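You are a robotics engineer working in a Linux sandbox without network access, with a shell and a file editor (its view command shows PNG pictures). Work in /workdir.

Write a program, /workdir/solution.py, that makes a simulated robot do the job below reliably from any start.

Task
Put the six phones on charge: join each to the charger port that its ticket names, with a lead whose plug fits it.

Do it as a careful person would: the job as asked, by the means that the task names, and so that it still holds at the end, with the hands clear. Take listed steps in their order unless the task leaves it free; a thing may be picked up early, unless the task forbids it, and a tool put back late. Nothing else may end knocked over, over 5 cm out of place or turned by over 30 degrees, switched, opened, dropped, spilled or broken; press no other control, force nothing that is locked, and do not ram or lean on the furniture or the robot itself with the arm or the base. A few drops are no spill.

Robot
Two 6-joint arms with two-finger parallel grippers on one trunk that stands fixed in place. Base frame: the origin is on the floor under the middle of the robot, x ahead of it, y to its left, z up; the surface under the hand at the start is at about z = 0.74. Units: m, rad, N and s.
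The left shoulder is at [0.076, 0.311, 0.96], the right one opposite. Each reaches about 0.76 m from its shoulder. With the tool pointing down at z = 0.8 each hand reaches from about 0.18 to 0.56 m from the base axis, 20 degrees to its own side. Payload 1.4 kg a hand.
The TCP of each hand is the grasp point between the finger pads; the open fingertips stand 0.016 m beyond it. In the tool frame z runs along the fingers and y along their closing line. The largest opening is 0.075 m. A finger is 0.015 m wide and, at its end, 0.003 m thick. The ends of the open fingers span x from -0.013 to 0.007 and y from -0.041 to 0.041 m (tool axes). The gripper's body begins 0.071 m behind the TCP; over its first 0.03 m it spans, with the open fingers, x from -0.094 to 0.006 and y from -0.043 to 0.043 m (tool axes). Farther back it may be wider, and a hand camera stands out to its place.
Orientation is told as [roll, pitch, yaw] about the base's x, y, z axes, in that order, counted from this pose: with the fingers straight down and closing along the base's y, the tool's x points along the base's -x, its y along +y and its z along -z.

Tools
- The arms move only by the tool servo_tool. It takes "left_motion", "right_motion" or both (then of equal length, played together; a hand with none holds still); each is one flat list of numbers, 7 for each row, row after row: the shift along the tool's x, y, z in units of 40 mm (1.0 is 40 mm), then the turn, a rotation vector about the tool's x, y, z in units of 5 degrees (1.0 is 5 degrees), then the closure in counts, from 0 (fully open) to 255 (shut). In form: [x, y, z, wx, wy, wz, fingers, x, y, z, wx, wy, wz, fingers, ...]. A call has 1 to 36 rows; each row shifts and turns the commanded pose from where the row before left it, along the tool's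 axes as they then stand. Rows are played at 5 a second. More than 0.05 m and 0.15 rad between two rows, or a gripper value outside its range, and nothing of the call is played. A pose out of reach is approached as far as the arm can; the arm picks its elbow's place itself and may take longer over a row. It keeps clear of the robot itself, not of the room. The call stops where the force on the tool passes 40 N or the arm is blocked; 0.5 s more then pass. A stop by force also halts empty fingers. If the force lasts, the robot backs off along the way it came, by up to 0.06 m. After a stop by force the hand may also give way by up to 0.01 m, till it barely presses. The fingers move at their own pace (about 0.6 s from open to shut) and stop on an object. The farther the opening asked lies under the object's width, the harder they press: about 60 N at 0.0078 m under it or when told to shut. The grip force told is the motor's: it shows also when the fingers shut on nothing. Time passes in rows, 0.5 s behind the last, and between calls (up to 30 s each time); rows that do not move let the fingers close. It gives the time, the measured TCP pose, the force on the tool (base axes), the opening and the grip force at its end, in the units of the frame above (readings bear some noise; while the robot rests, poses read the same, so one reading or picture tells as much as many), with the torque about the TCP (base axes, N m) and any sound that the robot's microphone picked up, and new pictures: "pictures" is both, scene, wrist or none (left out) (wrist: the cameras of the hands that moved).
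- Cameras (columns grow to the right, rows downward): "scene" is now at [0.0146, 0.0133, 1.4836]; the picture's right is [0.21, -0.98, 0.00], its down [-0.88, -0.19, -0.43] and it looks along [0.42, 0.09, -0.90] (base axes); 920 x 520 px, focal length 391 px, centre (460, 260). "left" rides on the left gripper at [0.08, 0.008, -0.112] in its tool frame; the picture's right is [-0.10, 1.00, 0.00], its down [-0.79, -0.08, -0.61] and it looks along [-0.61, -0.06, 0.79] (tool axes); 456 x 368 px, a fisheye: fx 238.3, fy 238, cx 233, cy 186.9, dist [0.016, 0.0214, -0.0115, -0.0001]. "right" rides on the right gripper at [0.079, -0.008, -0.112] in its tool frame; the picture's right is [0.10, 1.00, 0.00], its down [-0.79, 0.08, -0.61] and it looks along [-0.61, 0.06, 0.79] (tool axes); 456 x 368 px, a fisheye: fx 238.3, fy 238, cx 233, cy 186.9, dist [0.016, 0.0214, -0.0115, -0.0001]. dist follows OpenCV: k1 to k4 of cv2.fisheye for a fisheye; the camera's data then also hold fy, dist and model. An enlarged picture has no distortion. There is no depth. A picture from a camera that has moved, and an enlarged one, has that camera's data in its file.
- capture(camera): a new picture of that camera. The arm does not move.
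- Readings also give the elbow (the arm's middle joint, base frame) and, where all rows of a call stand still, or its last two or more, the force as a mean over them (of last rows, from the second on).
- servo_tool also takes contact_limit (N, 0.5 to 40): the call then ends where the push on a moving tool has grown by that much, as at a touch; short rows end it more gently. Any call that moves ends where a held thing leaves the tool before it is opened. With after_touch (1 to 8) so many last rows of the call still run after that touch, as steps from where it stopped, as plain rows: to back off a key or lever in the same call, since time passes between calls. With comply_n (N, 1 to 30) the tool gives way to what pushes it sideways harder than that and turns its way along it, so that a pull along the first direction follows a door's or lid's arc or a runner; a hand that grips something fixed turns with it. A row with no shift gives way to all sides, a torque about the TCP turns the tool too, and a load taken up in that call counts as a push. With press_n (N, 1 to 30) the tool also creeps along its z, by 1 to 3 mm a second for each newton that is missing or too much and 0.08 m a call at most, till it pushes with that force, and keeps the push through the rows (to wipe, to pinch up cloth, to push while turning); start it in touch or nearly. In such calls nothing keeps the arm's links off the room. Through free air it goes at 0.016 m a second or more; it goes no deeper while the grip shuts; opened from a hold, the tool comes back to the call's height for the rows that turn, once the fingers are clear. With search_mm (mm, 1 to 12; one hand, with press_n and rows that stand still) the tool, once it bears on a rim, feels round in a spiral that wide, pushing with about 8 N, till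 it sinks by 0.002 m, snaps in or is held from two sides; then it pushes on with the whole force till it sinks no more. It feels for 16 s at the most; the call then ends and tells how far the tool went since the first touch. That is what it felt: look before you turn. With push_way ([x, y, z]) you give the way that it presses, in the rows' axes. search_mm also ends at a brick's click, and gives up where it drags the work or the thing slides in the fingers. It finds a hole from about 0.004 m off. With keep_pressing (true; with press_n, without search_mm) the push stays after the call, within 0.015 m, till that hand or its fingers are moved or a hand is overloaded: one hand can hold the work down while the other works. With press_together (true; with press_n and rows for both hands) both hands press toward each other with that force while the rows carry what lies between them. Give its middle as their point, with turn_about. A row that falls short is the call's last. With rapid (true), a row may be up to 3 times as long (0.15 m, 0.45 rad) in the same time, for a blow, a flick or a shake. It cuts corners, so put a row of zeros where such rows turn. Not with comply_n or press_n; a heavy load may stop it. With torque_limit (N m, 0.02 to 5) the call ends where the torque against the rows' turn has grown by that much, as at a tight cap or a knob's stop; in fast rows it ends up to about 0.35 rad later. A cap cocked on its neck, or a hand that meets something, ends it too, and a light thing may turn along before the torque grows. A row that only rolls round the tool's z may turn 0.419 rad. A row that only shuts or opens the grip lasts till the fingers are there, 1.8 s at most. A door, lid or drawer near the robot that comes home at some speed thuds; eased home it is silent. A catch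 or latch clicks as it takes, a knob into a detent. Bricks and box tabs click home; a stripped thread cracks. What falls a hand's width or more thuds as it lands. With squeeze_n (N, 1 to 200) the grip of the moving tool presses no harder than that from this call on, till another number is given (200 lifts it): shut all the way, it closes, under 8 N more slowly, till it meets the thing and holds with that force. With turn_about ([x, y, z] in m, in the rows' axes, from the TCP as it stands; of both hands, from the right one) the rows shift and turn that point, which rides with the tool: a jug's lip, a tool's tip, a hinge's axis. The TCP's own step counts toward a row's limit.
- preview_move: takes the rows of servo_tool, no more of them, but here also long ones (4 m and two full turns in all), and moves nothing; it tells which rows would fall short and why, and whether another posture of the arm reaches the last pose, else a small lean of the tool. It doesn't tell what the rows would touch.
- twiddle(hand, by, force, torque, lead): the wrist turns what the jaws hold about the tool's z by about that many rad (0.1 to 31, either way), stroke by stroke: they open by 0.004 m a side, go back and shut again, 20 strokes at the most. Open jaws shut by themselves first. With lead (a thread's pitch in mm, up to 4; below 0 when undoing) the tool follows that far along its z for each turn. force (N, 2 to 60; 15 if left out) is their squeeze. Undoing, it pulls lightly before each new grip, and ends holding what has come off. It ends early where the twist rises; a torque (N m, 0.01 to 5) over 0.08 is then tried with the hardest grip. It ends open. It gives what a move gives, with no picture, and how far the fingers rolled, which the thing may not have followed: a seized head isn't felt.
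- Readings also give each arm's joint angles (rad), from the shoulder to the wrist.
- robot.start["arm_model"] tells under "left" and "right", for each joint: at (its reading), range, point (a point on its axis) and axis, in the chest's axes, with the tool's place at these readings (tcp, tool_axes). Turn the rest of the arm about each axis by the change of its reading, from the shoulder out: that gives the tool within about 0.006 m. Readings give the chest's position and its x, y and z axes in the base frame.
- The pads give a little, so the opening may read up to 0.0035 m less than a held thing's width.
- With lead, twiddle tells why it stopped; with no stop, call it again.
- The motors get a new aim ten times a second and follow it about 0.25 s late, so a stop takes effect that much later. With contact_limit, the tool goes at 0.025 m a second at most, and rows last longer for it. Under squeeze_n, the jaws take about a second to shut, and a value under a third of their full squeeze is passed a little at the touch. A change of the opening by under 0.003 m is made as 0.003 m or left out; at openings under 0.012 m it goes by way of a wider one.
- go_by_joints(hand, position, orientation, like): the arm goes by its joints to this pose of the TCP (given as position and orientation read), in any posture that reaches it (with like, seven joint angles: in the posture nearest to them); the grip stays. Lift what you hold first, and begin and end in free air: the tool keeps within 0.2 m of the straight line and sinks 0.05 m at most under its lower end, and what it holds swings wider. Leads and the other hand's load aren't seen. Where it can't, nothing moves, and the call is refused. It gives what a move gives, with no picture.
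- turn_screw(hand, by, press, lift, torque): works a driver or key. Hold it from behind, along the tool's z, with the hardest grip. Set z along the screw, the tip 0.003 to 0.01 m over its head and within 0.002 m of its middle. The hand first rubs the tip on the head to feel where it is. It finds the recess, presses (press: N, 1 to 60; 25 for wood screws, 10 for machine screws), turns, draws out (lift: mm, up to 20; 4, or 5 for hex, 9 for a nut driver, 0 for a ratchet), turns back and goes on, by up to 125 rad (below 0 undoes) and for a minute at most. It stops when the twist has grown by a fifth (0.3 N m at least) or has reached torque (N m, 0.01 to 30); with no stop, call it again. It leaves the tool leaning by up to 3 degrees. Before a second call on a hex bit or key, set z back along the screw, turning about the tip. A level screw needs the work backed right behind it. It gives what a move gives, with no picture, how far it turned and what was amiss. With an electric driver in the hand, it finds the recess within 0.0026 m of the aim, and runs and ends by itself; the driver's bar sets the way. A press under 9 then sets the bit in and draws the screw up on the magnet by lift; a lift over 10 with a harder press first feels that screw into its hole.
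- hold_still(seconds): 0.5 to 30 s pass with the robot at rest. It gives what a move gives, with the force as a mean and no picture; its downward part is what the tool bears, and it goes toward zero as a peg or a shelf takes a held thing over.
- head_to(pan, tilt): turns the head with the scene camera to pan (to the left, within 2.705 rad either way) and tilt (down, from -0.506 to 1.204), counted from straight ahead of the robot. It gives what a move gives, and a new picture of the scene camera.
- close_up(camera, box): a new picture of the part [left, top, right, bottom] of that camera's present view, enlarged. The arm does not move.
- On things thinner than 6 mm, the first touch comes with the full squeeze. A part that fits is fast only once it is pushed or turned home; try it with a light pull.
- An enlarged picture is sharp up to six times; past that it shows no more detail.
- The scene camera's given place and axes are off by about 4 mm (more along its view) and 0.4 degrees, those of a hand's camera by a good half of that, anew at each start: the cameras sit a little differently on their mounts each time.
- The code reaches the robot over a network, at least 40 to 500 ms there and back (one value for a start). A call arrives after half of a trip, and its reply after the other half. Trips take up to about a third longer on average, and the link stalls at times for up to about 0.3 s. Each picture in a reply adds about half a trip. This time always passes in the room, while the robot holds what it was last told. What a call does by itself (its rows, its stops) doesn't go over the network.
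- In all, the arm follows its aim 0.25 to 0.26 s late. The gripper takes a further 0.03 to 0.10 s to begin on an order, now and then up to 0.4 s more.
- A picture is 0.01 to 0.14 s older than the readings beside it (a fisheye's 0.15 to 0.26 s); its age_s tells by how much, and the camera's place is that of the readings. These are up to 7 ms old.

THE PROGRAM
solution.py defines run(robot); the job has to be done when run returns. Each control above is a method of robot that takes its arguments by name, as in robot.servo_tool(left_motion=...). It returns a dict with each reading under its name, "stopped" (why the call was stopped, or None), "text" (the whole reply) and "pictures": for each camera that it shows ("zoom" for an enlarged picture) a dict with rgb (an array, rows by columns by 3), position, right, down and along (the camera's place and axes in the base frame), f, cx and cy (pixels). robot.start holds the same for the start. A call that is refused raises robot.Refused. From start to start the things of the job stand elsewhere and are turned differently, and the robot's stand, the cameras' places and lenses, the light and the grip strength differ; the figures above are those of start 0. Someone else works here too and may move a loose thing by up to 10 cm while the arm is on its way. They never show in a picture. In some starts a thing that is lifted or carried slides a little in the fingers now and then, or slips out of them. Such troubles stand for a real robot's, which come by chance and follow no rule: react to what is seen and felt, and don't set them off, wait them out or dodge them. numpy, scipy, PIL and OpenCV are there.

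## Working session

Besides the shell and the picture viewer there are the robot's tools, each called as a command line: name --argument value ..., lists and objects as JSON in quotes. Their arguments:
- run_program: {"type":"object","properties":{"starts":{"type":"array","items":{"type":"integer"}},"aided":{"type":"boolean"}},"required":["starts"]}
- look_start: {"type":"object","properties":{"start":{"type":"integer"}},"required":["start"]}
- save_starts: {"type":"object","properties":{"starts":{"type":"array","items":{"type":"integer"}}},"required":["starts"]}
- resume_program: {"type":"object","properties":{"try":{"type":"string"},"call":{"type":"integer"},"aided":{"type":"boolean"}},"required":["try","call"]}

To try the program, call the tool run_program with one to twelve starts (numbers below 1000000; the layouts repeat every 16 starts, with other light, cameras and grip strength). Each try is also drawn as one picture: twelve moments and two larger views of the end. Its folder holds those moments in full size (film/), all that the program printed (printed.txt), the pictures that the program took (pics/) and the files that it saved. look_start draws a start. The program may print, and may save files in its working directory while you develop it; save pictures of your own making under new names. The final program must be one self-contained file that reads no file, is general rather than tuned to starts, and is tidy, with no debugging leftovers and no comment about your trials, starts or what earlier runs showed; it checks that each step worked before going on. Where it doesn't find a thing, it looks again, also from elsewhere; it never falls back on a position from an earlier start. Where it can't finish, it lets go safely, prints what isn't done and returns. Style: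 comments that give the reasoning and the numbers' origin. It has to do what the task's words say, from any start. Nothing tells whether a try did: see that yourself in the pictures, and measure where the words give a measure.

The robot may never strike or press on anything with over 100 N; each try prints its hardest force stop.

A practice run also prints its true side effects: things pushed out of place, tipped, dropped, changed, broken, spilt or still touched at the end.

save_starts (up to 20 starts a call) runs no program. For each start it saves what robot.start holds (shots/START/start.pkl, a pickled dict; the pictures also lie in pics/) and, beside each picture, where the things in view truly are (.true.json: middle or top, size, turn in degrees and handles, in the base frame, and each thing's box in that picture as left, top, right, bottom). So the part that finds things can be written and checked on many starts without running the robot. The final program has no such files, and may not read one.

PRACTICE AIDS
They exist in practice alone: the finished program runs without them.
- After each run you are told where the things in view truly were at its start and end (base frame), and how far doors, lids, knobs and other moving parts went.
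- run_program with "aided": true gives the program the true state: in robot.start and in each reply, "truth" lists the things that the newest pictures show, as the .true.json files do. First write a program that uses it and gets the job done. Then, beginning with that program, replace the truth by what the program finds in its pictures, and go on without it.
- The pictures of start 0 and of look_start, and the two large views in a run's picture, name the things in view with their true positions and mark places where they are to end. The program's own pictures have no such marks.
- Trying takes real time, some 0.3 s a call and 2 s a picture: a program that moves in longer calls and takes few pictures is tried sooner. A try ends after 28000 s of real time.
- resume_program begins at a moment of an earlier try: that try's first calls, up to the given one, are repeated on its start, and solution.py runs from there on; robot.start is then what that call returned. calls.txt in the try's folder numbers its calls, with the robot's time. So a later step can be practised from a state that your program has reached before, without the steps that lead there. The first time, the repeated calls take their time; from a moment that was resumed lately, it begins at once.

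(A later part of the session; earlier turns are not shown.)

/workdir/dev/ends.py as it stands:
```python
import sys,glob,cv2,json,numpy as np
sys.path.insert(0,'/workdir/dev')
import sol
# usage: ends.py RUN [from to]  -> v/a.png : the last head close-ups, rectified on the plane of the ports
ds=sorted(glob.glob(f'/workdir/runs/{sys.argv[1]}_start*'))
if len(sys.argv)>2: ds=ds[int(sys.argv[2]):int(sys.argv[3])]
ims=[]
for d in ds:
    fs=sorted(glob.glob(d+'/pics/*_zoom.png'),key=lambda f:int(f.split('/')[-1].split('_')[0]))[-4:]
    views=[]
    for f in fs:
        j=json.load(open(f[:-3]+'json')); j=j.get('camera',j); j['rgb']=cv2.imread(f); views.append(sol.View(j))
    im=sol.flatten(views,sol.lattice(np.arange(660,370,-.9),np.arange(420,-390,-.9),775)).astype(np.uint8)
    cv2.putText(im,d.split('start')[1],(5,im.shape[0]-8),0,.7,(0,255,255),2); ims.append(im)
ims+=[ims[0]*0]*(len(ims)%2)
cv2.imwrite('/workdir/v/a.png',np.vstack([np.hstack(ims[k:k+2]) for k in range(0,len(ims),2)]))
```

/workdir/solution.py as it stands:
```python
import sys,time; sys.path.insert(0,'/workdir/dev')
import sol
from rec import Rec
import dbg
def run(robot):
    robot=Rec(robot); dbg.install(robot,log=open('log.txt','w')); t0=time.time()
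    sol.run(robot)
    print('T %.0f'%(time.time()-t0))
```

```bash
cd /workdir && python3 dev/final.py solution.py && python3 dev/ends.py 080 && grep -E 'SETBACK|NOTE (regrip|lost|lowered|shove|again)|stopped:.*force|heard.*(pop|thud)|pushed -|reseat' runs/080_*/log.txt | cut -c1-200; tail -n 3 runs/080_*/printed.txt | head -70
```

```text
2002 lines
runs/080_start481/log.txt:[313] SETBACK the fingers closed on something else than the black wide plug
runs/080_start481/log.txt:[331] SETBACK the fingers closed on something else than the black wide plug
runs/080_start481/log.txt:[348] NOTE again right (array([-150.,  223.]), 61, 0.87) (array([-140.,  205.]), 61, 0.89)
runs/080_start481/log.txt:[357] NOTE again left (array([-150.,  223.]), 61, 0.87) (array([-140.,  205.]), 61, 0.89) (array([-148.,  224.]), 64, 0.95)
runs/080_start481/log.txt:[365] SETBACK the fingers did not close on one cord
runs/080_start481/log.txt:[381] SETBACK the black wide plug is not where it was seen
runs/080_start481/log.txt:[397] NOTE again right (array([-145.,  222.]), 63, 0.75) (array([ -40., -100.]), -145, 0.76)
runs/080_start481/log.txt:[406] NOTE again left (array([-145.,  222.]), 63, 0.75) (array([ -40., -100.]), -145, 0.76) (array([-45., 223.]), -152, 0.81)
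runs/080_start481/log.txt:[410] SETBACK the black wide plug is not where it was seen
runs/080_start481/log.txt:[568] SETBACK the fingers did not close on one cord
runs/080_start481/log.txt:[584] NOTE again left (array([-163.,  196.]), 41, 0.68) (array([-141.,  222.]), 62, 0.86)
runs/080_start481/log.txt:[593] NOTE again right (array([-163.,  196.]), 41, 0.68) (array([-141.,  222.]), 62, 0.86) (array([-144.,  223.]), 59, 0.85)
runs/080_start481/log.txt:[621] SETBACK the fingers closed on something else than the black pin plug
runs/080_start481/log.txt:[654] NOTE again left (array([-174.,  161.]), -93, 0.62) (array([-173.,  164.]), 87, 1.1)
runs/080_start481/log.txt:[724] NOTE again right (array([-162.,  204.]), 28, 0.9) (array([-161.,  203.]), 26, 1.23)
runs/080_start481/log.txt:[732] SETBACK the fingers did not close on one cord
runs/080_start481/log.txt:[748] NOTE again right (array([-158.,  205.]), 26, 0.98) (array([-157.,  203.]), 26, 1.17)
runs/080_start481/log.txt:[756] SETBACK the fingers did not close on one cord
runs/080_start481/log.txt:[772] NOTE again right (array([-158.,  205.]), 27, 0.96) (array([-158.,  204.]), 28, 1.09)
runs/080_start481/log.txt:[791] SETBACK a cord is caught on the black wide plug
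runs/080_start481/log.txt:[823] NOTE again right (array([-190.,  180.]), 33, 0.9) (array([-191.,  182.]), 33, 0.85)
runs/080_start481/log.txt:[832] NOTE again left (array([-190.,  180.]), 33, 0.9) (array([-191.,  182.]), 33, 0.85) (array([-189.,  178.]), 19, 1.03)
runs/080_start481/log.txt:[863] SETBACK a cord is caught on the black wide plug
runs/080_start481/log.txt:[879] NOTE again right (array([-178.,  183.]), 37, 0.87) (array([ -39., -100.]), 180, 0.82)
runs/080_start481/log.txt:[888] NOTE again left (array([-178.,  183.]), 37, 0.87) (array([ -39., -100.]), 180, 0.82) (array([-26., 233.]), 29, 0.83)
runs/080_start481/log.txt:[913] NOTE again right (array([-183.,  189.]), 66, 0.92) (array([-183.,  189.]), 62, 0.73)
runs/080_start481/log.txt:[922] NOTE again left (array([-183.,  189.]), 66, 0.92) (array([-183.,  189.]), 62, 0.73) (array([-182.,  190.]), 65, 1.18)
runs/080_start503/log.txt:[495] MOVE yellow wide plug reseat charger port 5 ['right']
runs/080_start505/log.txt:[473] SETBACK the fingers closed on something else than the teal wide plug
runs/080_start510/log.txt:[190] SETBACK a cord is caught on the white wide plug
runs/080_start513/log.txt:[454] SETBACK the fingers closed on something else than the black wide plug
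runs/080_start513/log.txt:[471] NOTE again right (array([-129.,  207.]), 53, 0.91) (array([-129.,  206.]), 50, 0.97)
runs/080_start513/log.txt:[480] NOTE again left (array([-129.,  207.]), 53, 0.91) (array([-129.,  206.]), 50, 0.97) (array([-128.,  208.]), 53, 0.87)
runs/080_start513/log.txt:[489] SETBACK the fingers closed on something else than the black wide plug
runs/080_start513/log.txt:[505] NOTE again right (array([-127.,  206.]), 44, 0.8) (array([ -46., -218.]), 153, 0.84)
runs/080_start513/log.txt:[514] NOTE again left (array([-127.,  206.]), 44, 0.8) (array([ -46., -218.]), 153, 0.84) (array([-45., 220.]), -152, 0.84)
runs/080_start513/log.txt:[518] SETBACK the black wide plug is not where it was seen
runs/080_start513/log.txt:[534] NOTE again right (array([-127.,  206.]), 44, 0.82) (array([-127.,  206.]), 44, 0.82)
runs/080_start513/log.txt:[543] NOTE again left (array([-127.,  206.]), 44, 0.82) (array([-127.,  206.]), 44, 0.82) (array([-46., 217.]), -152, 0.84)
runs/080_start513/log.txt:[547] SETBACK the black wide plug is not where it was seen
runs/080_start513/log.txt:[563] NOTE again right (array([-127.,  207.]), 44, 0.82) (array([-128.,  206.]), 42, 0.81)
runs/080_start513/log.txt:[572] NOTE again left (array([-127.,  207.]), 44, 0.82) (array([-128.,  206.]), 42, 0.81) (array([-46., 220.]), -152, 0.73)
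runs/080_start513/log.txt:[582] SETBACK the fingers closed on something else than the black wide plug
runs/080_start513/log.txt:[599] SETBACK the arm was stopped
runs/080_start513/log.txt:[615] NOTE again left (array([-145.,  220.]), 63, 0.95) (array([-51.,  95.]), 143, 1.02)
runs/080_start513/log.txt:[619] SETBACK the black pin plug is not where it was seen
runs/080_start513/log.txt:[635] NOTE again left (array([-143.,  192.]), -127, 0.55) (array([-48., 219.]), -152, 0.85)
runs/080_start513/log.txt:[644] NOTE again right (array([-143.,  192.]), -127, 0.55) (array([-48., 219.]), -152, 0.85) (array([ -54., -103.]), -142, 0.98)
runs/080_start513/log.txt:[648] SETBACK the black pin plug is not where it was seen
runs/080_start513/log.txt:[664] NOTE again left (array([-144.,  188.]), -122, 0.55) (array([-50., 219.]), -152, 0.85)
runs/080_start513/log.txt:[673] NOTE again right (array([-144.,  188.]), -122, 0.55) (array([-50., 219.]), -152, 0.85) (array([-51., -95.]), -142, 0.89)
runs/080_start513/log.txt:[677] SETBACK the black pin plug is not where it was seen
runs/080_start513/log.txt:[693] NOTE again left (array([-144.,  188.]), -121, 0.55) (array([-50.,  94.]), 143, 0.89)
runs/080_start513/log.txt:[702] NOTE again right (array([-144.,  188.]), -121, 0.55) (array([-50.,  94.]), 143, 0.89) (array([ -50., -221.]), 153, 0.86)
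runs/080_start513/log.txt:[706] SETBACK the black pin plug is not where it was seen
runs/080_start513/log.txt:[722] NOTE again left (array([-142.,  191.]), -122, 0.56) (array([-48., 218.]), -152, 0.8)
runs/080_start513/log.txt:[731] NOTE again right (array([-142.,  191.]), -122, 0.56) (array([-48., 218.]), -152, 0.8) (array([ -51., -221.]), 152, 0.86)
runs/080_start513/log.txt:[735] SETBACK the black pin plug is not where it was seen
runs/080_start513/log.txt:[751] NOTE again right (array([-140.,  202.]), 51, 0.77) (array([-136.,  213.]), 63, 0.84)
runs/080_start513/log.txt:[760] NOTE again left (array([-140.,  202.]), 51, 0.77) (array([-136.,  213.]), 63, 0.84) (array([-138.,  216.]), 42, 0.8)
==> runs/080_start1000/printed.txt <==
T 669

==> runs/080_start481/printed.txt <==
T 1305

==> runs/080_start498/printed.txt <==
T 673

==> runs/080_start499/printed.txt <==
T 679

==> runs/080_start500/printed.txt <==
T 705

==> runs/080_start501/printed.txt <==
T 733

==> runs/080_start502/printed.txt <==
T 759

==> runs/080_start503/printed.txt <==
T 699

==> runs/080_start505/printed.txt <==
T 769

==> runs/080_start510/printed.txt <==
T 859

==> runs/080_start511/printed.txt <==
T 755

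==> runs/080_start513/printed.txt <==
T 1069
```

View /workdir/v/a.png

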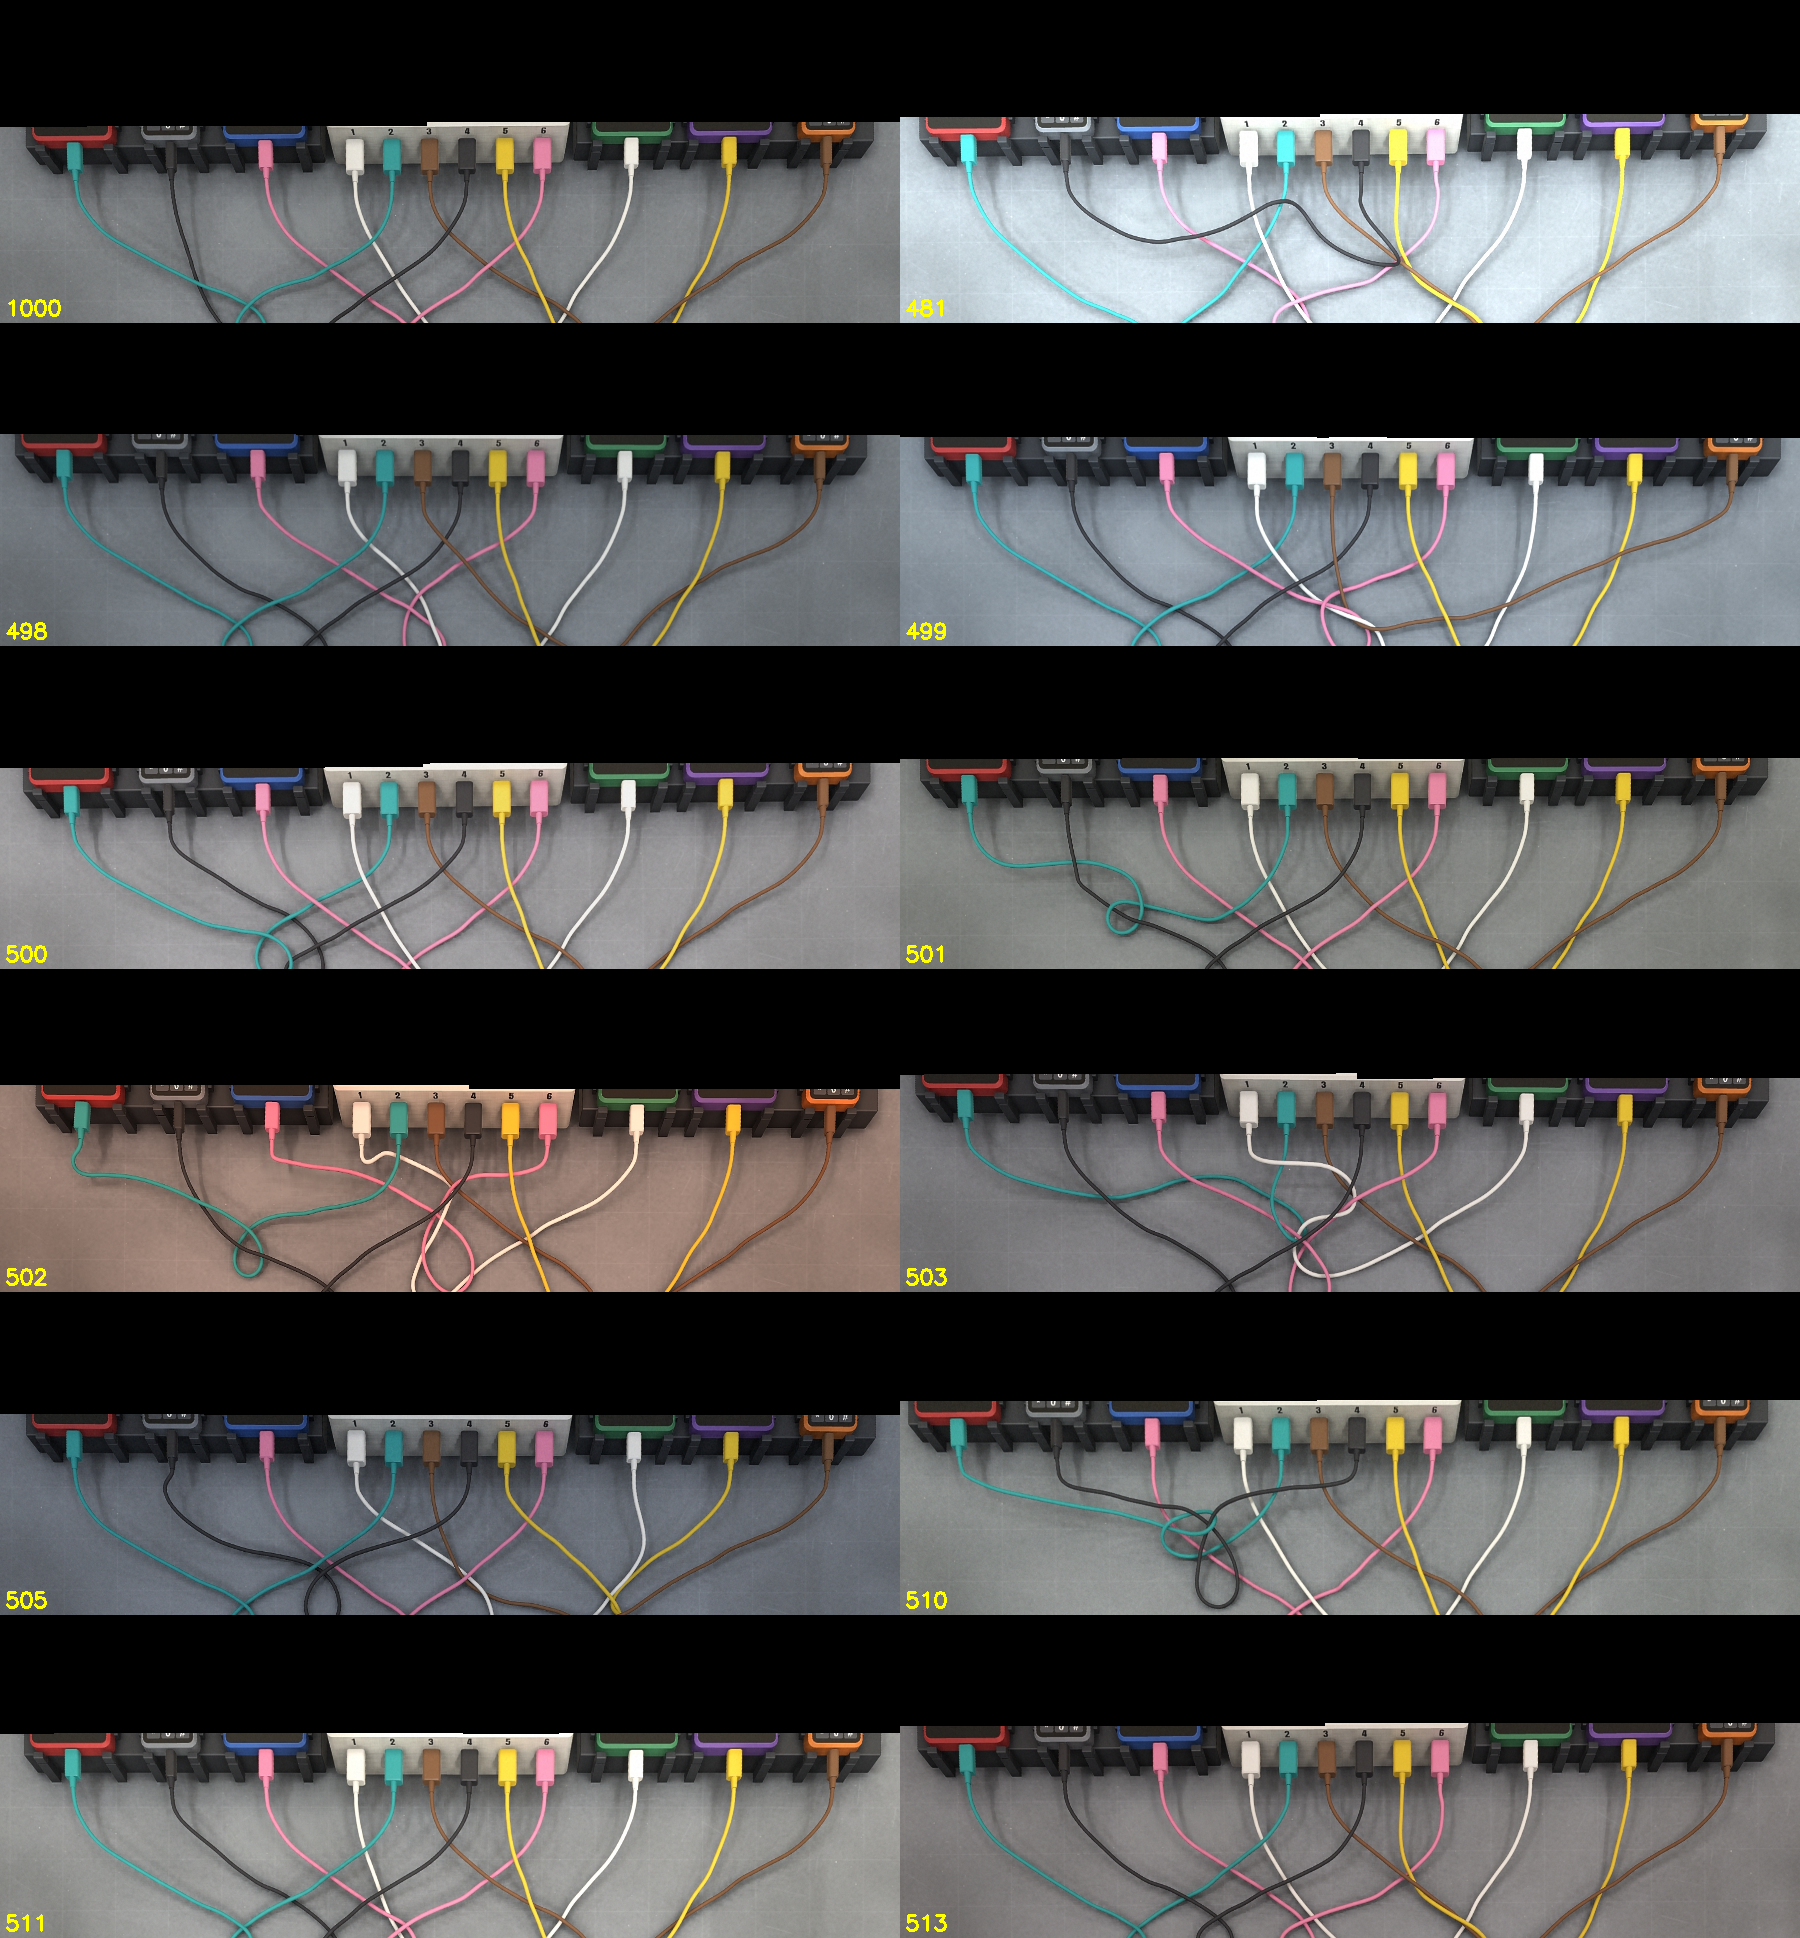

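```bash
cd /workdir && grep -E 'MOVE|SETBACK' runs/080_start513/log.txt | cut -c1-170; echo; grep -E 'MOVE|SETBACK' runs/080_start481/log.txt | cut -c1-170; wc -l src/*.py
```

```text
[47] MOVE white wide plug [-95.   2.] -18 charger port 1 ['l', 'r'] q1.48 land 0 slide 0 room 7  
[85] MOVE white small plug [-103.  -41.] -9 phone 4 from the left ['l', 'r'] q1.48 land 0 slide 0 room 7  
[126] MOVE pink wide plug [-51. 155.] -3 charger port 6 ['l'] q1.49 land 0 slide 10 room 7  
[162] MOVE pink small plug [-70. 106.] 10 phone 3 from the left ['l', 'r'] q1.49 land 0 slide 0 room 7  
[202] MOVE yellow wide plug [ -84. -260.] -8 charger port 5 ['r'] q1.50 land 0 slide 0 room 7  
[237] MOVE brown wide plug [-122. -152.] 19 charger port 3 ['r'] q1.48 land -3 slide 15 room 7  
[276] MOVE yellow small plug [ -99. -281.] -54 phone 5 from the left ['r'] q1.50 land 0 slide 0 room 7  
[315] MOVE brown pin plug [ -38. -197.] -17 phone 6 from the left ['r'] q1.49 land 0 slide 0 room 7  
[349] MOVE teal small plug [-126.  151.] -19 phone 1 from the left ['l'] q1.48 land 0 slide 0 room 7  
[388] MOVE teal wide plug [-107.  190.] -21 charger port 2 ['l'] q1.49 land 0 slide 0 room 7  
[426] MOVE black wide plug [-113.  268.] 67 charger port 4 ['l'] q1.15 land 0 slide 35 room -2  
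[442] MOVE black wide plug [-123.  204.] 83 charger port 4 ['l'] q0.63 land 6 slide 2 room -0  
[454] SETBACK the fingers closed on something else than the black wide plug
[480] MOVE black wide plug [-129.  206.] 50 charger port 4 ['l'] q0.97 land 0 slide 0 room -2  
[489] SETBACK the fingers closed on something else than the black wide plug
[514] MOVE black wide plug [ -46. -218.] 153 charger port 4 ['r'] q0.84 land 0 slide 0 room 7 REVERSED 
[518] SETBACK the black wide plug is not where it was seen
[543] MOVE black wide plug [-46. 217.] -152 charger port 4 ['l'] q0.84 land 0 slide 0 room 7 REVERSED 
[547] SETBACK the black wide plug is not where it was seen
[572] MOVE black wide plug [-127.  207.] 44 charger port 4 ['l'] q0.82 land 0 slide 0 room -2  
[582] SETBACK the fingers closed on something else than the black wide plug
[590] MOVE black pin plug [-149.  216.] 60 phone 2 from the left ['l'] q0.90 land 0 slide 37 room -2  
[599] SETBACK the arm was stopped
[615] MOVE black pin plug [-51.  95.] 143 phone 2 from the left ['l'] q1.02 land -15 slide 25 room 7 REVERSED 
[619] SETBACK the black pin plug is not where it was seen
[644] MOVE black pin plug [ -54. -103.] -142 phone 2 from the left ['r'] q0.98 land -12 slide 15 room 7 REVERSED 
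[648] SETBACK the black pin plug is not where it was seen
[673] MOVE black pin plug [-51. -95.] -142 phone 2 from the left ['r'] q0.89 land 0 slide 30 room -2 REVERSED 
[677] SETBACK the black pin plug is not where it was seen
[702] MOVE black pin plug [-50.  94.] 143 phone 2 from the left ['l'] q0.89 land -15 slide 28 room 7 REVERSED 
[706] SETBACK the black pin plug is not where it was seen
[731] MOVE black pin plug [ -51. -221.] 152 phone 2 from the left ['r'] q0.86 land 0 slide 0 room 7 REVERSED 
[735] SETBACK the black pin plug is not where it was seen
[760] MOVE black wide plug [-136.  213.] 63 charger port 4 ['l'] q0.84 land 0 slide 34 room -2  
[776] MOVE black wide plug [-139.  215.] 45 charger port 4 ['l'] q1.18 land 0 slide 34 room -2  
[792] MOVE black wide plug [-169.  147.] 46 charger port 4 ['l', 'r'] q1.49 land -12 slide 0 room 6  
[829] MOVE black pin plug [-141.  127.] 56 phone 2 from the left ['l', 'r'] q1.16 land 0 slide 10 room 7  
[845] MOVE black pin plug [-175.  113.] 74 phone 2 from the left ['l', 'r'] q1.47 land 0 slide 0 room 7  HOLD0/-14
[870] MOVE black pin plug [-95. 198.] 56 phone 2 from the left ['l'] q1.47 land 0 slide 0 room 7  

[52] MOVE pink wide plug [-51. 155.] -3 charger port 6 ['l'] q1.48 land 0 slide 0 room 7  
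[88] MOVE pink small plug [-76. 101.] 17 phone 3 from the left ['l', 'r'] q1.48 land 0 slide 0 room 7  
[127] MOVE teal small plug [-127.  149.] -20 phone 1 from the left ['l'] q1.49 land 0 slide 0 room 7  
[166] MOVE teal wide plug [-107.  191.] -22 charger port 2 ['l'] q1.49 land 0 slide 0 room 7  
[205] MOVE white wide plug [-95.   3.] -18 charger port 1 ['l', 'r'] q1.48 land 0 slide 0 room 7  
[243] MOVE white small plug [-105.  -39.] -14 phone 4 from the left ['l', 'r'] q1.26 land -30 slide 41 room 7  
[285] MOVE black wide plug [-113.  267.] 67 charger port 4 ['l'] q1.19 land 0 slide 35 room -2  
[301] MOVE black wide plug [-143.  173.] -128 charger port 4 ['l'] q0.74 land 18 slide 9 room 1  HOLD0/14
[313] SETBACK the fingers closed on something else than the black wide plug
[321] MOVE black wide plug [-134.  214.] 63 charger port 4 ['l'] q1.13 land 0 slide 34 room -2  
[331] SETBACK the fingers closed on something else than the black wide plug
[357] MOVE black wide plug [-148.  224.] 64 charger port 4 ['l'] q0.95 land 0 slide 35 room -2  
[365] SETBACK the fingers did not close on one cord
[372] MOVE black wide plug [-142.  201.] 57 charger port 4 ['l'] q1.15 land -42 slide 54 room 5  
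[381] SETBACK the black wide plug is not where it was seen
[406] MOVE black wide plug [-45. 223.] -152 charger port 4 ['l'] q0.81 land 0 slide 0 room 7 REVERSED 
[410] SETBACK the black wide plug is not where it was seen
[417] MOVE yellow wide plug [ -84. -260.] -8 charger port 5 ['r'] q1.49 land 0 slide 0 room 7  
[452] MOVE brown wide plug [-123. -151.] 18 charger port 3 ['r'] q1.49 land 0 slide 7 room 7  
[487] MOVE yellow small plug [-100. -281.] -54 phone 5 from the left ['r'] q1.50 land 0 slide 0 room 7  
[526] MOVE brown pin plug [ -28. -203.] -19 phone 6 from the left ['r'] q1.47 land 0 slide 0 room 7  
[560] MOVE black pin plug [-141.  222.] 66 phone 2 from the left ['l'] q0.90 land 0 slide 37 room -2  
[568] SETBACK the fingers did not close on one cord
[593] MOVE black pin plug [-141.  222.] 62 phone 2 from the left ['l'] q0.86 land 0 slide 37 room -2  
[609] MOVE black pin plug [-155.  179.] 55 phone 2 from the left ['l', 'r'] q1.35 land -39 slide 60 room 7  
[621] SETBACK the fingers closed on something else than the black pin plug
[629] MOVE black pin plug [-145.  193.] 57 phone 2 from the left ['l', 'r'] q1.27 land 0 slide 0 room -2  
[654] MOVE black pin plug [-173.  164.] 87 phone 2 from the left ['l', 'r'] q1.10 land -9 slide 16 room 7  HOLD0/-14
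[681] MOVE black pin plug [-123.  202.] 43 phone 2 from the left ['l'] q1.46 land 0 slide 0 room 3  
[724] MOVE black wide plug [-161.  203.] 26 charger port 4 ['l'] q1.23 land -39 slide 62 room 7  
[732] SETBACK the fingers did not close on one cord
[748] MOVE black wide plug [-157.  203.] 26 charger port 4 ['l'] q1.17 land 0 slide 35 room -2  
[756] SETBACK the fingers did not close on one cord
[772] MOVE black wide plug [-158.  204.] 28 charger port 4 ['l'] q1.09 land -42 slide 65 room 7  
[791] SETBACK a cord is caught on the black wide plug
[798] MOVE black wide plug [-158.  206.] 32 charger port 4 ['l'] q1.09 land 0 slide 35 room -2  
[832] MOVE black wide plug [-189.  178.] 19 charger port 4 [] q1.03 land -18 slide 39 room 7  
[848] MOVE black wide plug [-176.  175.] 40 charger port 4 ['l', 'r'] q1.24 land 0 slide 35 room -2  
[863] SETBACK a cord is caught on the black wide plug
[888] MOVE black wide plug [-178.  183.] 37 charger port 4 ['l', 'r'] q0.87 land -27 slide 47 room 7  
[922] MOVE black wide plug [-182.  190.] 65 charger port 4 ['l', 'r'] q1.18 land 0 slide 35 room -2  
[938] MOVE black wide plug [-205.  151.] 61 charger port 4 ['l', 'r'] q1.29 land 0 slide 2 room 7  
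   186 src/a_geom.py
   143 src/b_station.py
   125 src/c_scene.py
   183 src/d_plugs.py
   303 src/e_arm.py
   202 src/f_table.py
   473 src/g_hand.py
   107 src/h_order.py
   321 src/i_job.py
  2043 total
```

```bash
cd /workdir && cat dev/sheet.py dev/pics.py dev/seg.py | head -90; ls src
```

```text
import sys,glob,cv2,numpy as np
# usage: sheet.py cols height run:n,n,... (overlay pictures by call number)
ims=[]; H=int(sys.argv[2])
for a in sys.argv[3:]:
    run,ns=a.split(':'); d='/workdir/runs/'+run.replace('s','_start')
    for n in ns.split(','):
        for f in sorted(glob.glob(f'{d}/ov/{int(n):04d}*')):
            im=cv2.imread(f); im=cv2.resize(im,(im.shape[1]*H//im.shape[0],H)); cv2.putText(im,f.split('/')[-1][:-4],(5,15),0,.5,(0,255,255),1); ims.append(im)
W=max(i.shape[1] for i in ims); ims=[np.pad(i,((0,0),(0,W-i.shape[1]),(0,0))) for i in ims]
c=int(sys.argv[1]); ims+=[ims[0]*0]*(-len(ims)%c)
cv2.imwrite('/workdir/v/a.png',np.vstack([np.hstack(ims[k:k+c]) for k in range(0,len(ims),c)]))
import sys,cv2,numpy as np,json,os,glob
# usage: pics.py cols height run n,n,...   (raw pictures of a final-file run by file number)
c,H,run=int(sys.argv[1]),int(sys.argv[2]),sys.argv[3].replace('s','_start')
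ims=[]
for n in sys.argv[4].split(','):
    f=f'/workdir/runs/{run}/pics/{int(n):03d}_zoom.png'
    if not os.path.exists(f): continue
    im=cv2.imread(f); im=cv2.resize(im,(im.shape[1]*H//im.shape[0],H),interpolation=cv2.INTER_AREA); cv2.putText(im,n,(5,18),0,.6,(0,255,255),2); ims.append(im)
W=max(i.shape[1] for i in ims); ims=[np.pad(i,((0,0),(0,W-i.shape[1]),(0,0))) for i in ims]
ims+=[ims[0]*0]*(-len(ims)%c)
cv2.imwrite('/workdir/v/a.png',np.vstack([np.hstack(ims[k:k+c]) for k in range(0,len(ims),c)]))
import sys,re
run,a,b=sys.argv[1],int(sys.argv[2]),int(sys.argv[3]); pat=sys.argv[4] if len(sys.argv)>4 else r'see|grip|in hand|room|before|pushed|RESULT|SETB|stopped|askew'
for l in open(f'/workdir/runs/{run.replace("s","_start")}/log.txt'):
    m=re.match(r'\[(\d+)\] (.*)',l)
    if m and a<=int(m[1])<=b and re.match(pat,m[2]): print(re.sub(r'(\.\d\d)\d+',r'\1',re.sub(r' +',' ',l.strip()))[:150])
a_geom.py
b_station.py
c_scene.py
d_plugs.py
e_arm.py
f_table.py
g_hand.py
h_order.py
i_job.py
```

```bash
cd /workdir && ls runs/080_start513/ov | awk -F_ '$1>=420 && $1<=600' | tr '\n' ' '; cat src/h_order.py src/i_job.py
```

```text
# ---------------------------------------------------------------- the order of the steps

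LEG = 235.0  # a lead between two ports forms a V with legs of this length, from 40 mm before each port
LOOP = 60.0  # and they are shorter by this much where its ends have changed sides, which throws a loop


def leg(port, bend_y, length):
    """Points about 1 mm apart along a cord that hangs from a port and runs to a bend on the mat."""
    out, aside = port.place - 40 * X, bend_y - port.place[1]
    bend = out + (-np.sqrt(max(length ** 2 - aside ** 2, 0)), aside, 0)
    return np.vstack([np.linspace(port.place, out, 40), np.linspace(out, bend, int(length))])


def cover(points, plug):
    """How much cords, given by a point for each mm, are in the way at a plug: 1 for one that
    lies across it, and more for one that lies along it, as the fingers cannot get past that."""
    x, y, _ = (carry(inverse(plug.footing()), points)).T
    return np.exp(-((x - 4) / 40) ** 2 - (y / 25) ** 2).sum() / 44


def crept(plug, mate, port):
    """A plug as it will lie once its lead's other plug is in a port. Carried across their cord, that one
    throws a loop, which pushes the plug forward by up to 30 mm and turns it by up to 65 degrees."""
    (_, side, _), (ahead, across, _) = carry(inverse(plug.footing()), [mate.middle, port.place])
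    share = ramp(ahead, 20, 125) * (side * across < 0)
    pose = swung(plug.pose, plug.middle, turned(Z, np.sign(side) * share * 65 * DEG))
    return Plug(plug.colour, plug.kind, rigid(30 * share * plug.pose[:3, 0]) @ pose)


def nearness(plug):
    """From 0 to 1, how little room the station leaves at a plug."""
    return ramp(plug.middle[0], -100, -30)


class Order:
    """Weighs all orders of the steps that are left. The ports make the leads cross, so that each
    is laid over others; what counts is that no plug gets buried and the cords don't get plaited.
    The weights are rough counts of the extra steps that each kind of trouble takes to clear."""

    def __init__(self, table, leads, looped, plugs):
        self.table, self.leads, self.looped, self.plugs = table, leads, looped, plugs
        solids = {port: table.station.plug_in(port) for port in plugs}
        self.above = {port: {other for other in plugs if other is not port
                             and clearance(plug.grasp(), plug.shape.width + SPARE, solids[other]) < 3}
                      for port, plug in plugs.items()}
        self.mates = {port: mate for port, mate in permutations(plugs, 2) if plugs[port].colour == plugs[mate].colour}
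        self.crept = {port: crept(plugs[port], plugs[mate], mate) for port, mate in self.mates.items()}
        self.sweeps = {port: table.sweep(plug, port.place) for port, plug in plugs.items()}
        self.effect, self.least = cache(self.effect), cache(self.least)

    def course(self, colour, loose):
        """Where a lead will lie when all but its loose ends are in. With one end in, the cord
        runs straight back from the port, as far as the other plug lets its bend come along."""
        ends = self.leads[colour]
        if all((port in loose) == (port in self.plugs) for port in ends):
            return self.table.cords[colour]
        if loose:
            (free,), (fast,) = loose, set(ends) - loose
            y = self.plugs[free].middle[1]
            return leg(fast, y + np.clip(fast.place[1] - y, -150, 150), LEG)
        middle = np.mean([port.place[1] for port in ends])
        return np.vstack([leg(port, middle, LEG - LOOP * self.looped[colour]) for port in ends])

    def drag(self, colour, loose, line, swept):
        """How much a lead's loose plugs are dragged where it lies on a cord that is swept along. 60 mm count 1."""
        carried = swept / 60 * self.table.shows(colour, line) / 2.5  # a cord is 2.5 points wide
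        return sum(min(carried @ ramp(np.linalg.norm(line - self.plugs[end].middle, axis=1), 280, 60), 2.5)
                   for end in loose)

    def effect(self, colour, loose, port, plug):
        """How much a lead with these ends loose covers a port's plug, and what else speaks against taking that."""
        points, (line, swept) = self.course(colour, loose), self.sweeps[port]
        if colour == plug.colour:  # the loop of its own cord is shed least easily
            laid_anew = points is not self.table.cords[colour]
            return 0, laid_anew * (12 * cover(points, plug) + 1.4 * nearness(plug))
        harm = self.drag(colour, loose, line, swept)
        if plug is self.plugs[port] and port in self.mates:  # on a long way it takes the lead's other leg along
            way = abs(plug.middle[1] - port.place[1])
            harm += 0.7 * self.drag(colour, loose, self.sweeps[self.mates[port]][0], 60 * ramp(way, 100, 250))
        # Swept against a lead that is fast, the cord hooks round it, and then drags it by its loose end.
        apart = cdist(line[:, :2], points[:, :2]).min(1, initial=np.inf)
        hooked = min(swept / 60 @ np.exp(-(apart / 12) ** 2) / 11, 2.5)
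        return cover(points, plug), harm + (0.3 * hooked, 0.9 * hooked + 0.1, 0)[len(loose)]

    def trouble(self, port, todo):
        """Plugs near the station count most, as there is least room, and none at all under another plug."""
        plug = self.crept[port] if port in self.mates and self.mates[port] not in todo else self.plugs[port]
        effects = [self.effect(colour, todo & set(ends), port, plug) for colour, ends in self.leads.items()]
        covered, harm = np.sum(effects, 0)
        return covered * (1 + covered) / 2 * (1 + nearness(plug)) + harm + 10 * bool(self.above[port] - todo)

    def least(self, todo):
        return min((self.trouble(port, todo) + self.least(todo - {port}) for port in todo), default=0)

    def cost(self, steps):
        return sum(self.trouble(port, frozenset(steps[k:])) for k, port in enumerate(steps))

    def best(self, beginnings):
        """The best order that begins with one of these ports. Of equal ones, that which puts its trouble off."""
        steps, todo = [], frozenset(self.plugs)
        while todo:
            steps.append(min(todo if steps else beginnings,
                             key=lambda port: 1.01 * self.trouble(port, todo) + self.least(todo - {port})))
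            todo -= {steps[-1]}
        return steps


# ---------------------------------------------------------------- the job

MAT_SPOTS = [(-125, 215, 0), (-125, -215, 0), (-310, 200, 0), (-310, -200, 0)]  # four enlarged pictures show the mat
TRIES = 30  # for each port


def trailed(chain, shifts):
    """Where a limp chain of points comes to lie when its first one is moved, for each of the shifts."""
    chains, lengths = np.tile(chain, (len(shifts), 1, 1)), np.linalg.norm(np.diff(chain, axis=0), axis=1)
    for _ in range(10):
        chains[:, 0] += shifts / 10
        for k, length in enumerate(lengths):
            link = chains[:, k + 1] - chains[:, k]
            chains[:, k + 1] = chains[:, k] + link * length / (np.linalg.norm(link, axis=1, keepdims=True) + 1e-9)
    return chains


class Job:
    def __init__(self, robot):
        self.mishaps = Setback, robot.Refused, ValueError  # the last comes of a fit to a picture that shows nothing
        self.head = Head(robot)
        self.hands = [Hand(robot, side) for side in ("left", "right")]
        self.table = None
        self.leads = {}         # colour: the two ports that it is to join
        self.looped = {}        # colour: whether its ends have to change sides for that
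        self.plan = []          # the ports in the order in which they are to be filled
        self.tries = Counter()  # by port
        self.reasons = {}       # port: what last went wrong with it
        self.letdowns = []      # places at which a plug or a cord could not be taken
        self.laid_out = set()   # ports whose plugs have been laid out for a better hold or for the other hand
        self.snapped = {}       # port: the colour of the plug that was heard to go home in it
        self.suspects = []      # ports whose plugs may have come loose
        self.nudges = Counter()  # how often a port's plug was seen askew, before and after the last one went in
        self.busy = None        # the hand that is not parked

    def look(self):
        self.table = Table([self.head.zoom(spot, 460) for spot in MAT_SPOTS], self.head.station)
        SHOW('image', 'plan', flatten(self.table.views, lattice(np.arange(-330.0, 60), np.arange(-460.0, 460), 5))[::-1, ::-1])

    def share_out(self):
        """Give each phone a lead that fits it, so that the leads have the least way to go."""
        self.look()
        cost, sides = np.zeros((2, len(COLOURS), len(self.head.jobs)))
        for i, colour in enumerate(COLOURS):
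            found = {kind: self.table.sightings(colour, kind) for kind in SHAPES}
            DBG(colour, {kind: [round(float(plug.quality), 2) for plug in found[kind]] for kind in found})
            for j, (phone, port) in enumerate(self.head.jobs):
                for wide, plug in product(found["wide"][:1], found[phone.kind]):
                    if np.linalg.norm(plug.middle - wide.middle) > 15:
                        way = (plug.middle[1] - phone.place[1]) ** 2 + (wide.middle[1] - port.place[1]) ** 2
                        if way / 3000 ** 2 - plug.quality < cost[i, j]:
                            cost[i, j] = way / 3000 ** 2 - plug.quality
                            sides[i, j] = (plug.middle - wide.middle)[1] * (phone.place - port.place)[1]
        leads, jobs = linear_sum_assignment(cost)
        self.leads = {list(COLOURS)[i]: self.head.jobs[j] for i, j in zip(leads, jobs)}
        self.looped = {list(COLOURS)[i]: sides[i, j] < 0 for i, j in zip(leads, jobs)}
        DBG({colour: job[0].name for colour, job in self.leads.items()})
        return cost[leads, jobs].max() < -0.8

    def check_ports(self):
        """Note which plugs are still in their ports. A plug pops as its catch lets go, so that each
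        pop which no empty port accounts for makes suspects of those that aren't seen to be straight and home."""
        pops = sum(hand.heard.pop("pop", 0) for hand in self.hands)
        doubts, finished = {}, all(port.colour for ports in self.leads.values() for port in ports)
        for port, colour in self.snapped.items():
            plug = self.table.at_port(port, colour)
            DBG('at', port.name, plug, '%.2f x %.1f a %.1f' % (plug.quality, plug.pose[0, 3], heading(plug.pose) / DEG))
            if self.table.gapes(port):
                if port.colour: DBG('NOTE lost', port.name, plug)
                port.colour, pops = None, pops - bool(port.colour)
            elif plug.quality > 0.6:
                if not port.colour: DBG('NOTE back', port.name, plug)
                port.colour = colour
                # A plug that is home is seen to within half a millimetre and 3 degrees, which is asked of all
                # in the end. One that a springy cord keeps askew is not pushed home over and over.
                doubts[port] = max(-plug.pose[0, 3], abs(heading(plug.pose)) / (7 * DEG))
                limit = (0.55 if finished else 1) + 0.4 * self.nudges[port, finished]
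                if doubts[port] > limit and port not in self.suspects:
                    self.nudges[port, finished] += 1
                    self.suspects.append(port)
            else:  # another cord may cover it, and a black plug hardly shows before a dark cradle
                doubts[port] = 0.6
        if pops > 0:
            self.suspects = sorted((port for port in doubts if doubts[port] > 0.5), key=doubts.get)
        self.suspects = [port for port in dict.fromkeys(self.suspects) if port.colour and self.tries[port] < TRIES]

    @contextmanager
    def noting(self, place):
        """Remember where the fingers got nothing, so that the next try is made in another way."""
        try:
            yield
        except Setback:
            self.letdowns.append(place)
            raise

    def letdowns_at(self, place):
        return sum(np.linalg.norm(place - other) < 12 for other in self.letdowns)

    def loose_plugs(self, table):
        """For each empty port the best sighting of its plug."""
        plugs = {}
        for colour, ports in self.leads.items():
            taken = []
            for port in sorted(ports, key=lambda port: port.kind != "wide"):  # a wide plug passes for any other
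                seen = [plug for plug in ([] if port.colour else table.sightings(colour, port.kind))
                        if all(np.linalg.norm(plug.middle - other.middle) > 15 for other in taken)]
                for plug in seen:
                    plug.quality -= 0.12 * self.letdowns_at(plug.middle)
                if seen:
                    plugs[port] = max(seen, key=lambda plug: plug.quality)
                    taken.append(plugs[port])
        return plugs

    def look_again(self, plug, port):
        """Look for a port's plug with the hands' cameras, which see past other cords and in another light."""
        seen = [plug] if plug else []
        for hand in sorted(self.hands, key=lambda hand: -hand.sign * port.place[1]):
            if all(plug.quality < 1 for plug in seen):
                self.busy = hand
                plugs = self.loose_plugs(Table(hand.overlook(), self.head.station))
                DBG('NOTE again', hand.side, *[(p.middle.round()[:2], round(heading(p.pose) / DEG), round(float(p.quality), 2)) for p in seen + [plugs[port]] * (port in plugs)] if port in plugs else [])
                seen += [plugs[port]] if port in plugs else []
        if not seen:
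            self.tries[port] += 5  # looking changes nothing on the mat
            raise Setback("its plug was not found")
        return max(seen, key=lambda plug: plug.quality)

    def next_port(self, plugs):
        """Keep to the plan, unless the leads have come to lie so that another one is clearly better."""
        turn = min(self.tries[port] // 6 for port in plugs)  # after six tries the others go first
        due = [port for port in plugs if self.tries[port] // 6 == turn]
        order = Order(self.table, self.leads, self.looped, plugs)
        kept, best = [port for port in self.plan if port in plugs], order.best(due)
        DBG('plan', ''.join({'black': 'kK', 'brown': 'bB'}.get(plugs[p].colour, plugs[p].colour[0] + plugs[p].colour[0].upper())[p.kind == 'wide'] for p in best), '%.1f' % order.cost(best), 'kept %.1f' % order.cost(kept))
        if len(kept) < len(best) or kept[0] not in due or order.cost(kept) > order.cost(best) + 2:
            self.plan = kept = best
        return kept[0]

    def approach(self, plug, clutter, askew, leeway):
        """Where the fingers can land clear of everything, how far they then have to slide the plug back to shed
        the cords that lie across its nose, and the room that they have. A mm of room is worth `leeway` mm of way."""
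        opening, solids = plug.shape.width + SPARE, self.head.station.obstacles()
        # Close to the station they take it farther back, at a flatter angle, and more squarely to the face.
        for back, flatter, squarer in ((0, 0, 0), (2, 5, 0), (4, 10, 0), (5, 10, 12)):
            skew = np.clip(-heading(plug.pose) / DEG, -max(squarer, askew), max(squarer, askew))
            plug.hold = rigid(-back * X) @ turned(Z, skew * DEG) @ turned(Y, (askew / 3 - flatter) * DEG)
            if clearance(plug.grasp(), opening - 4, solids) > 1:
                break
        options = []
        for landing in range(-42, 22, 3):
            tool = plug.grasp(landing)
            firm = min(clearance(pose, opening - 4, solids) for pose in (tool, plug.grasp()))
            room = min(clearance(tool, opening, clutter), 7) if firm > 1 else firm - 10
            options.append((room - abs(landing) / leeway, landing, room))
        _, landing, room = max(options)
        nose = GRIP_AT * plug.shape.length + plug.shape.tip + 8
        x, y, _ = carry(inverse(plug.footing()), clutter).T
        across = x[(x > landing) & (x < nose) & (np.abs(y) < plug.shape.width / 2 + 3)]
        return landing, nose - across.min(initial=nose), room

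    def tow(self, plug, cord, clutter, dangle):
        """Draw a plug that is hemmed in back by its cord, to where there is room for the fingers. They take
        the nearest free stretch of the cord and go a way that stays clear of the others."""
        solids = self.head.station.obstacles()
        clutter = clutter[np.linalg.norm(clutter - plug.middle, axis=1) < 320]

        def room(place, opening):
            firm = clearance(grasp_pose(place), opening, solids)
            return min(clearance(grasp_pose(place), opening, clutter), 5) if firm > 2 else -np.inf

        def outcome(tail, front):
            """What the plug's new place is worth: the fingers should have room,
            and the plug should face the station and stay well ahead of the robot's body."""
            yaw = np.arctan2(*(front - tail)[1::-1])
            place = rigid(front + GRIP_AT * (tail - front)) @ turned(Z, yaw)
            free = np.mean([room(place @ rigid(aside * Y), plug.shape.width + SPARE) for aside in (-6, 0, 6)])
            return 1.5 * max(free, -8) - max(abs(yaw) / DEG - 45, 0) / 5 - max(-170 - place[0, 3], 0) / 3

        body, options = carry(plug.footing(), np.outer((GRIP_AT - 1, GRIP_AT), plug.shape.length * X)), []
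        for count, facing in product(range(2, len(cord)), (0, np.pi)):
            start = cord[count] @ turned(Z, facing)
            taking = room(start, CORD + SPARE) - 3 * self.letdowns_at(start[:3, 3])
            if taking < -1.5 or not any(hand.can_grasp(grasp_pose(start)) for hand in self.hands):
                continue
            # Next to the plug the cord is too stiff to be drawn sideways.
            pulls = [pull for pull in product(range(-125, 126, 25), (45, 80)) if abs(pull[0]) <= 10 + 10 * count]
            shifts = np.array([-length * (cord[count] @ turned(Z, angle * DEG))[:3, 0] for angle, length in pulls])
            chains = trailed(np.vstack([[place[:3, 3] for place in cord[count:1:-3]], body]), shifts)
            for (angle, length), shift, chain in zip(pulls, shifts, chains):
                way = [rigid(shift * part) @ start for part in (0, 0.3, 0.6, 1)]
                passing = np.mean([room(place, CORD + SPARE) for place in way[1:]])
                overruns = any(np.linalg.norm(place[:3, 3] - plug.middle) < 20 for place in way[1:])
                effort = count / 3 + abs(angle) / 25 + length / 30 + facing + 20 * overruns
                options.append((2 * taking + passing + outcome(*chain[-2:]) - effort, way, shift))
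        for worth, way, shift in sorted(options, key=lambda option: -option[0])[:150]:
            for hand in sorted(self.hands, key=lambda hand: -hand.sign * way[0][1, 3]):
                if worth > -np.inf and all(hand.can_grasp(grasp_pose(place)) for place in way):
                    DBG('NOTE tow', hand.side, way[0][:3, 3].round()[:2], shift.round()[:2], round(worth), 'DANGLE' * dangle)
                    self.busy = hand
                    with self.noting(way[0][:3, 3]):
                        hand.tow(way[0], shift, dangle)
                    return True
        return False

    def choose_grasp(self, plug, port, clutter):
        """A wrist cannot roll all the way round. So a plug that points away is taken askew, for the pads to turn it
        into line, or else from its nose. Returns the plug as it is to be taken, the approach and the hands that can."""
        # Ploughing up to a plug may push it away by its own cord, so some of the later tries come straight down on it.
        options, leeway = [], 1 if self.tries[port] > 3 and self.tries[port] % 2 == 0 else 15
        for cost, way, askew in ((0, plug, 0), (1, plug, 15), (2, plug, 28), (6, plug.about_face(), 0)):
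            taken = copy(way)
            landing, slide, room = self.approach(taken, clutter, askew, leeway)
            hands = [hand for hand in self.hands
                     if all(hand.can_grasp(taken.grasp(ahead)) for ahead in (landing, 0, -slide))]
            cost += 3 * (not any(hand.can_serve(port) for hand in hands)) + 10 * (not hands)
            options.append((cost, taken, (landing, slide, room), hands))
            if cost == 0:
                break
        return min(options, key=lambda option: option[0])[1:]

    def connect(self, plug, port):
        """Plug in a plug, or else bring it into a better place for the next try."""
        if not plug or plug.quality < 1 and port in self.reasons:
            plug = self.look_again(plug, port)
        cord = self.table.cord_behind(plug)
        clutter = self.table.clutter(plug, cord)
        taken, (landing, slide, room), hands = self.choose_grasp(plug, port, clutter)
        from_nose = taken.pose[:3, 0] @ plug.pose[:3, 0] < 0
        DBG('MOVE', plug, plug.middle.round()[:2], round(heading(plug.pose) / DEG), port.name, [hand.side[0] for hand in hands], 'q%.2f' % plug.quality, 'land %d slide %.0f room %.0f' % (landing, slide, room), 'REVERSED' * bool(from_nose), 'HOLD%d/%d' % (-taken.hold[0, 3], heading(taken.hold) / DEG) if np.any(taken.hold != np.eye(4)) else '')
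        # A plug that is hemmed in is towed on two tries out of three, one that points away on one.
        barred, tries = not hands or room < -8, self.tries[port]
        hemmed_in = room < -0.5 or self.letdowns_at(plug.middle)
        averted = from_nose or abs(heading(plug.pose)) > 80 * DEG and not any(hand.can_serve(port) for hand in hands)
        stuck = tries > 6 and tries % 3 == 1  # whatever keeps going wrong, the lead is then laid anew
        if barred or stuck or (tries % 3 if hemmed_in else averted and tries % 3 == 0):
            if self.tow(plug, cord, clutter, dangle=stuck):
                return
        with self.noting(plug.middle):
            if barred:
                raise Setback(f"neither the {plug} nor its cord can be reached")
            side = (plug.middle[1] + port.place[1]) * (-1) ** max(tries - 4, 0)  # later on the hands take turns
            self.busy = max(hands, key=lambda hand: (hand.can_serve(port), hand.sign * side))
            self.busy.pick(taken, landing, slide, wary=tries < 15)
        # A slim plug that is held by its tail or was taken askew tips under the push. Its cord may
        # swing it askew again, so that it is laid straight only once.
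        askew = abs(heading(taken.hold)) > 10 * DEG and port not in self.laid_out
        ill_held = plug.kind == "pin" and (taken.hold[0, 3] < -3 or askew)
        if from_nose:
            turns = np.copysign(np.arange(140, 90, -10), heading(taken.pose))  # as far as the wrist goes
            self.busy.put_down(self.table.clear_places(plug.colour, plug.middle, plug.middle), turns, run_up=-60)
        elif ill_held or not self.busy.can_serve(port):
            DBG('NOTE handed over')
            self.laid_out.add(port)
            self.busy.put_down(self.table.clear_places(plug.colour, plug.middle, port.place))
        else:
            self.busy.insert(port)
            self.snapped[port] = port.colour

    def reseat(self, plug, port):
        self.busy = max(self.hands, key=lambda hand: (hand.can_serve(port), hand.sign * port.place[1]))
        DBG('MOVE', plug, 'reseat', port.name, [self.busy.side])
        if self.busy.reseat(plug, port):
            self.suspects.clear()

    def attempt(self, step, plug, port):
        """Run one step, and leave the hand empty and parked whatever comes of it."""
        self.tries[port] += 1
        self.busy = None
        try:
            step(plug, port)
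        except self.mishaps as setback:
            DBG('SETBACK', setback)
            self.reasons[port] = setback
            if self.busy and self.busy.plug and not port.colour:
                with suppress(*self.mishaps):
                    self.busy.put_down(self.table.clear_places(self.busy.plug.colour, self.busy.origin, port.place))
        if self.busy:
            self.busy.withdraw()

    def prepare(self):
        for hand in self.hands:
            hand.park()
        if not any(self.head.survey() and self.share_out() for _ in range(3)):
            raise Setback("the charger, six phones and their leads were not all found")
        for hand in self.hands:
            try:
                hand.calibrate(self.head)
            finally:
                hand.withdraw()

    def work(self):
        while True:
            self.look()
            self.check_ports()
            if self.suspects:
                port = self.suspects.pop()
                self.attempt(self.reseat, self.table.at_port(port, port.colour), port)
                continue
            empty = [port for ports in self.leads.values() for port in ports
                     if not port.colour and self.tries[port] < TRIES]
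            if not empty:
                return
            plugs = {port: plug for port, plug in self.loose_plugs(self.table).items() if port in empty}
            port = self.next_port(plugs) if plugs else empty[0]
            self.attempt(self.connect, plugs.get(port), port)


def run(robot):
    job = Job(robot)
    try:
        job.prepare()
        job.work()
    except job.mishaps as setback:
        print("Not done:", setback)
    for phone, port in job.head.jobs:
        reasons = [str(job.reasons.get(end, "no plug went in")) for end in (phone, port) if not end.colour]
        if reasons:
            print(f"Not done: {phone.name} is not joined to {port.name} ({'; '.join(reasons)}).")
    DBG('DONE', len(job.head.station.filled()))
```

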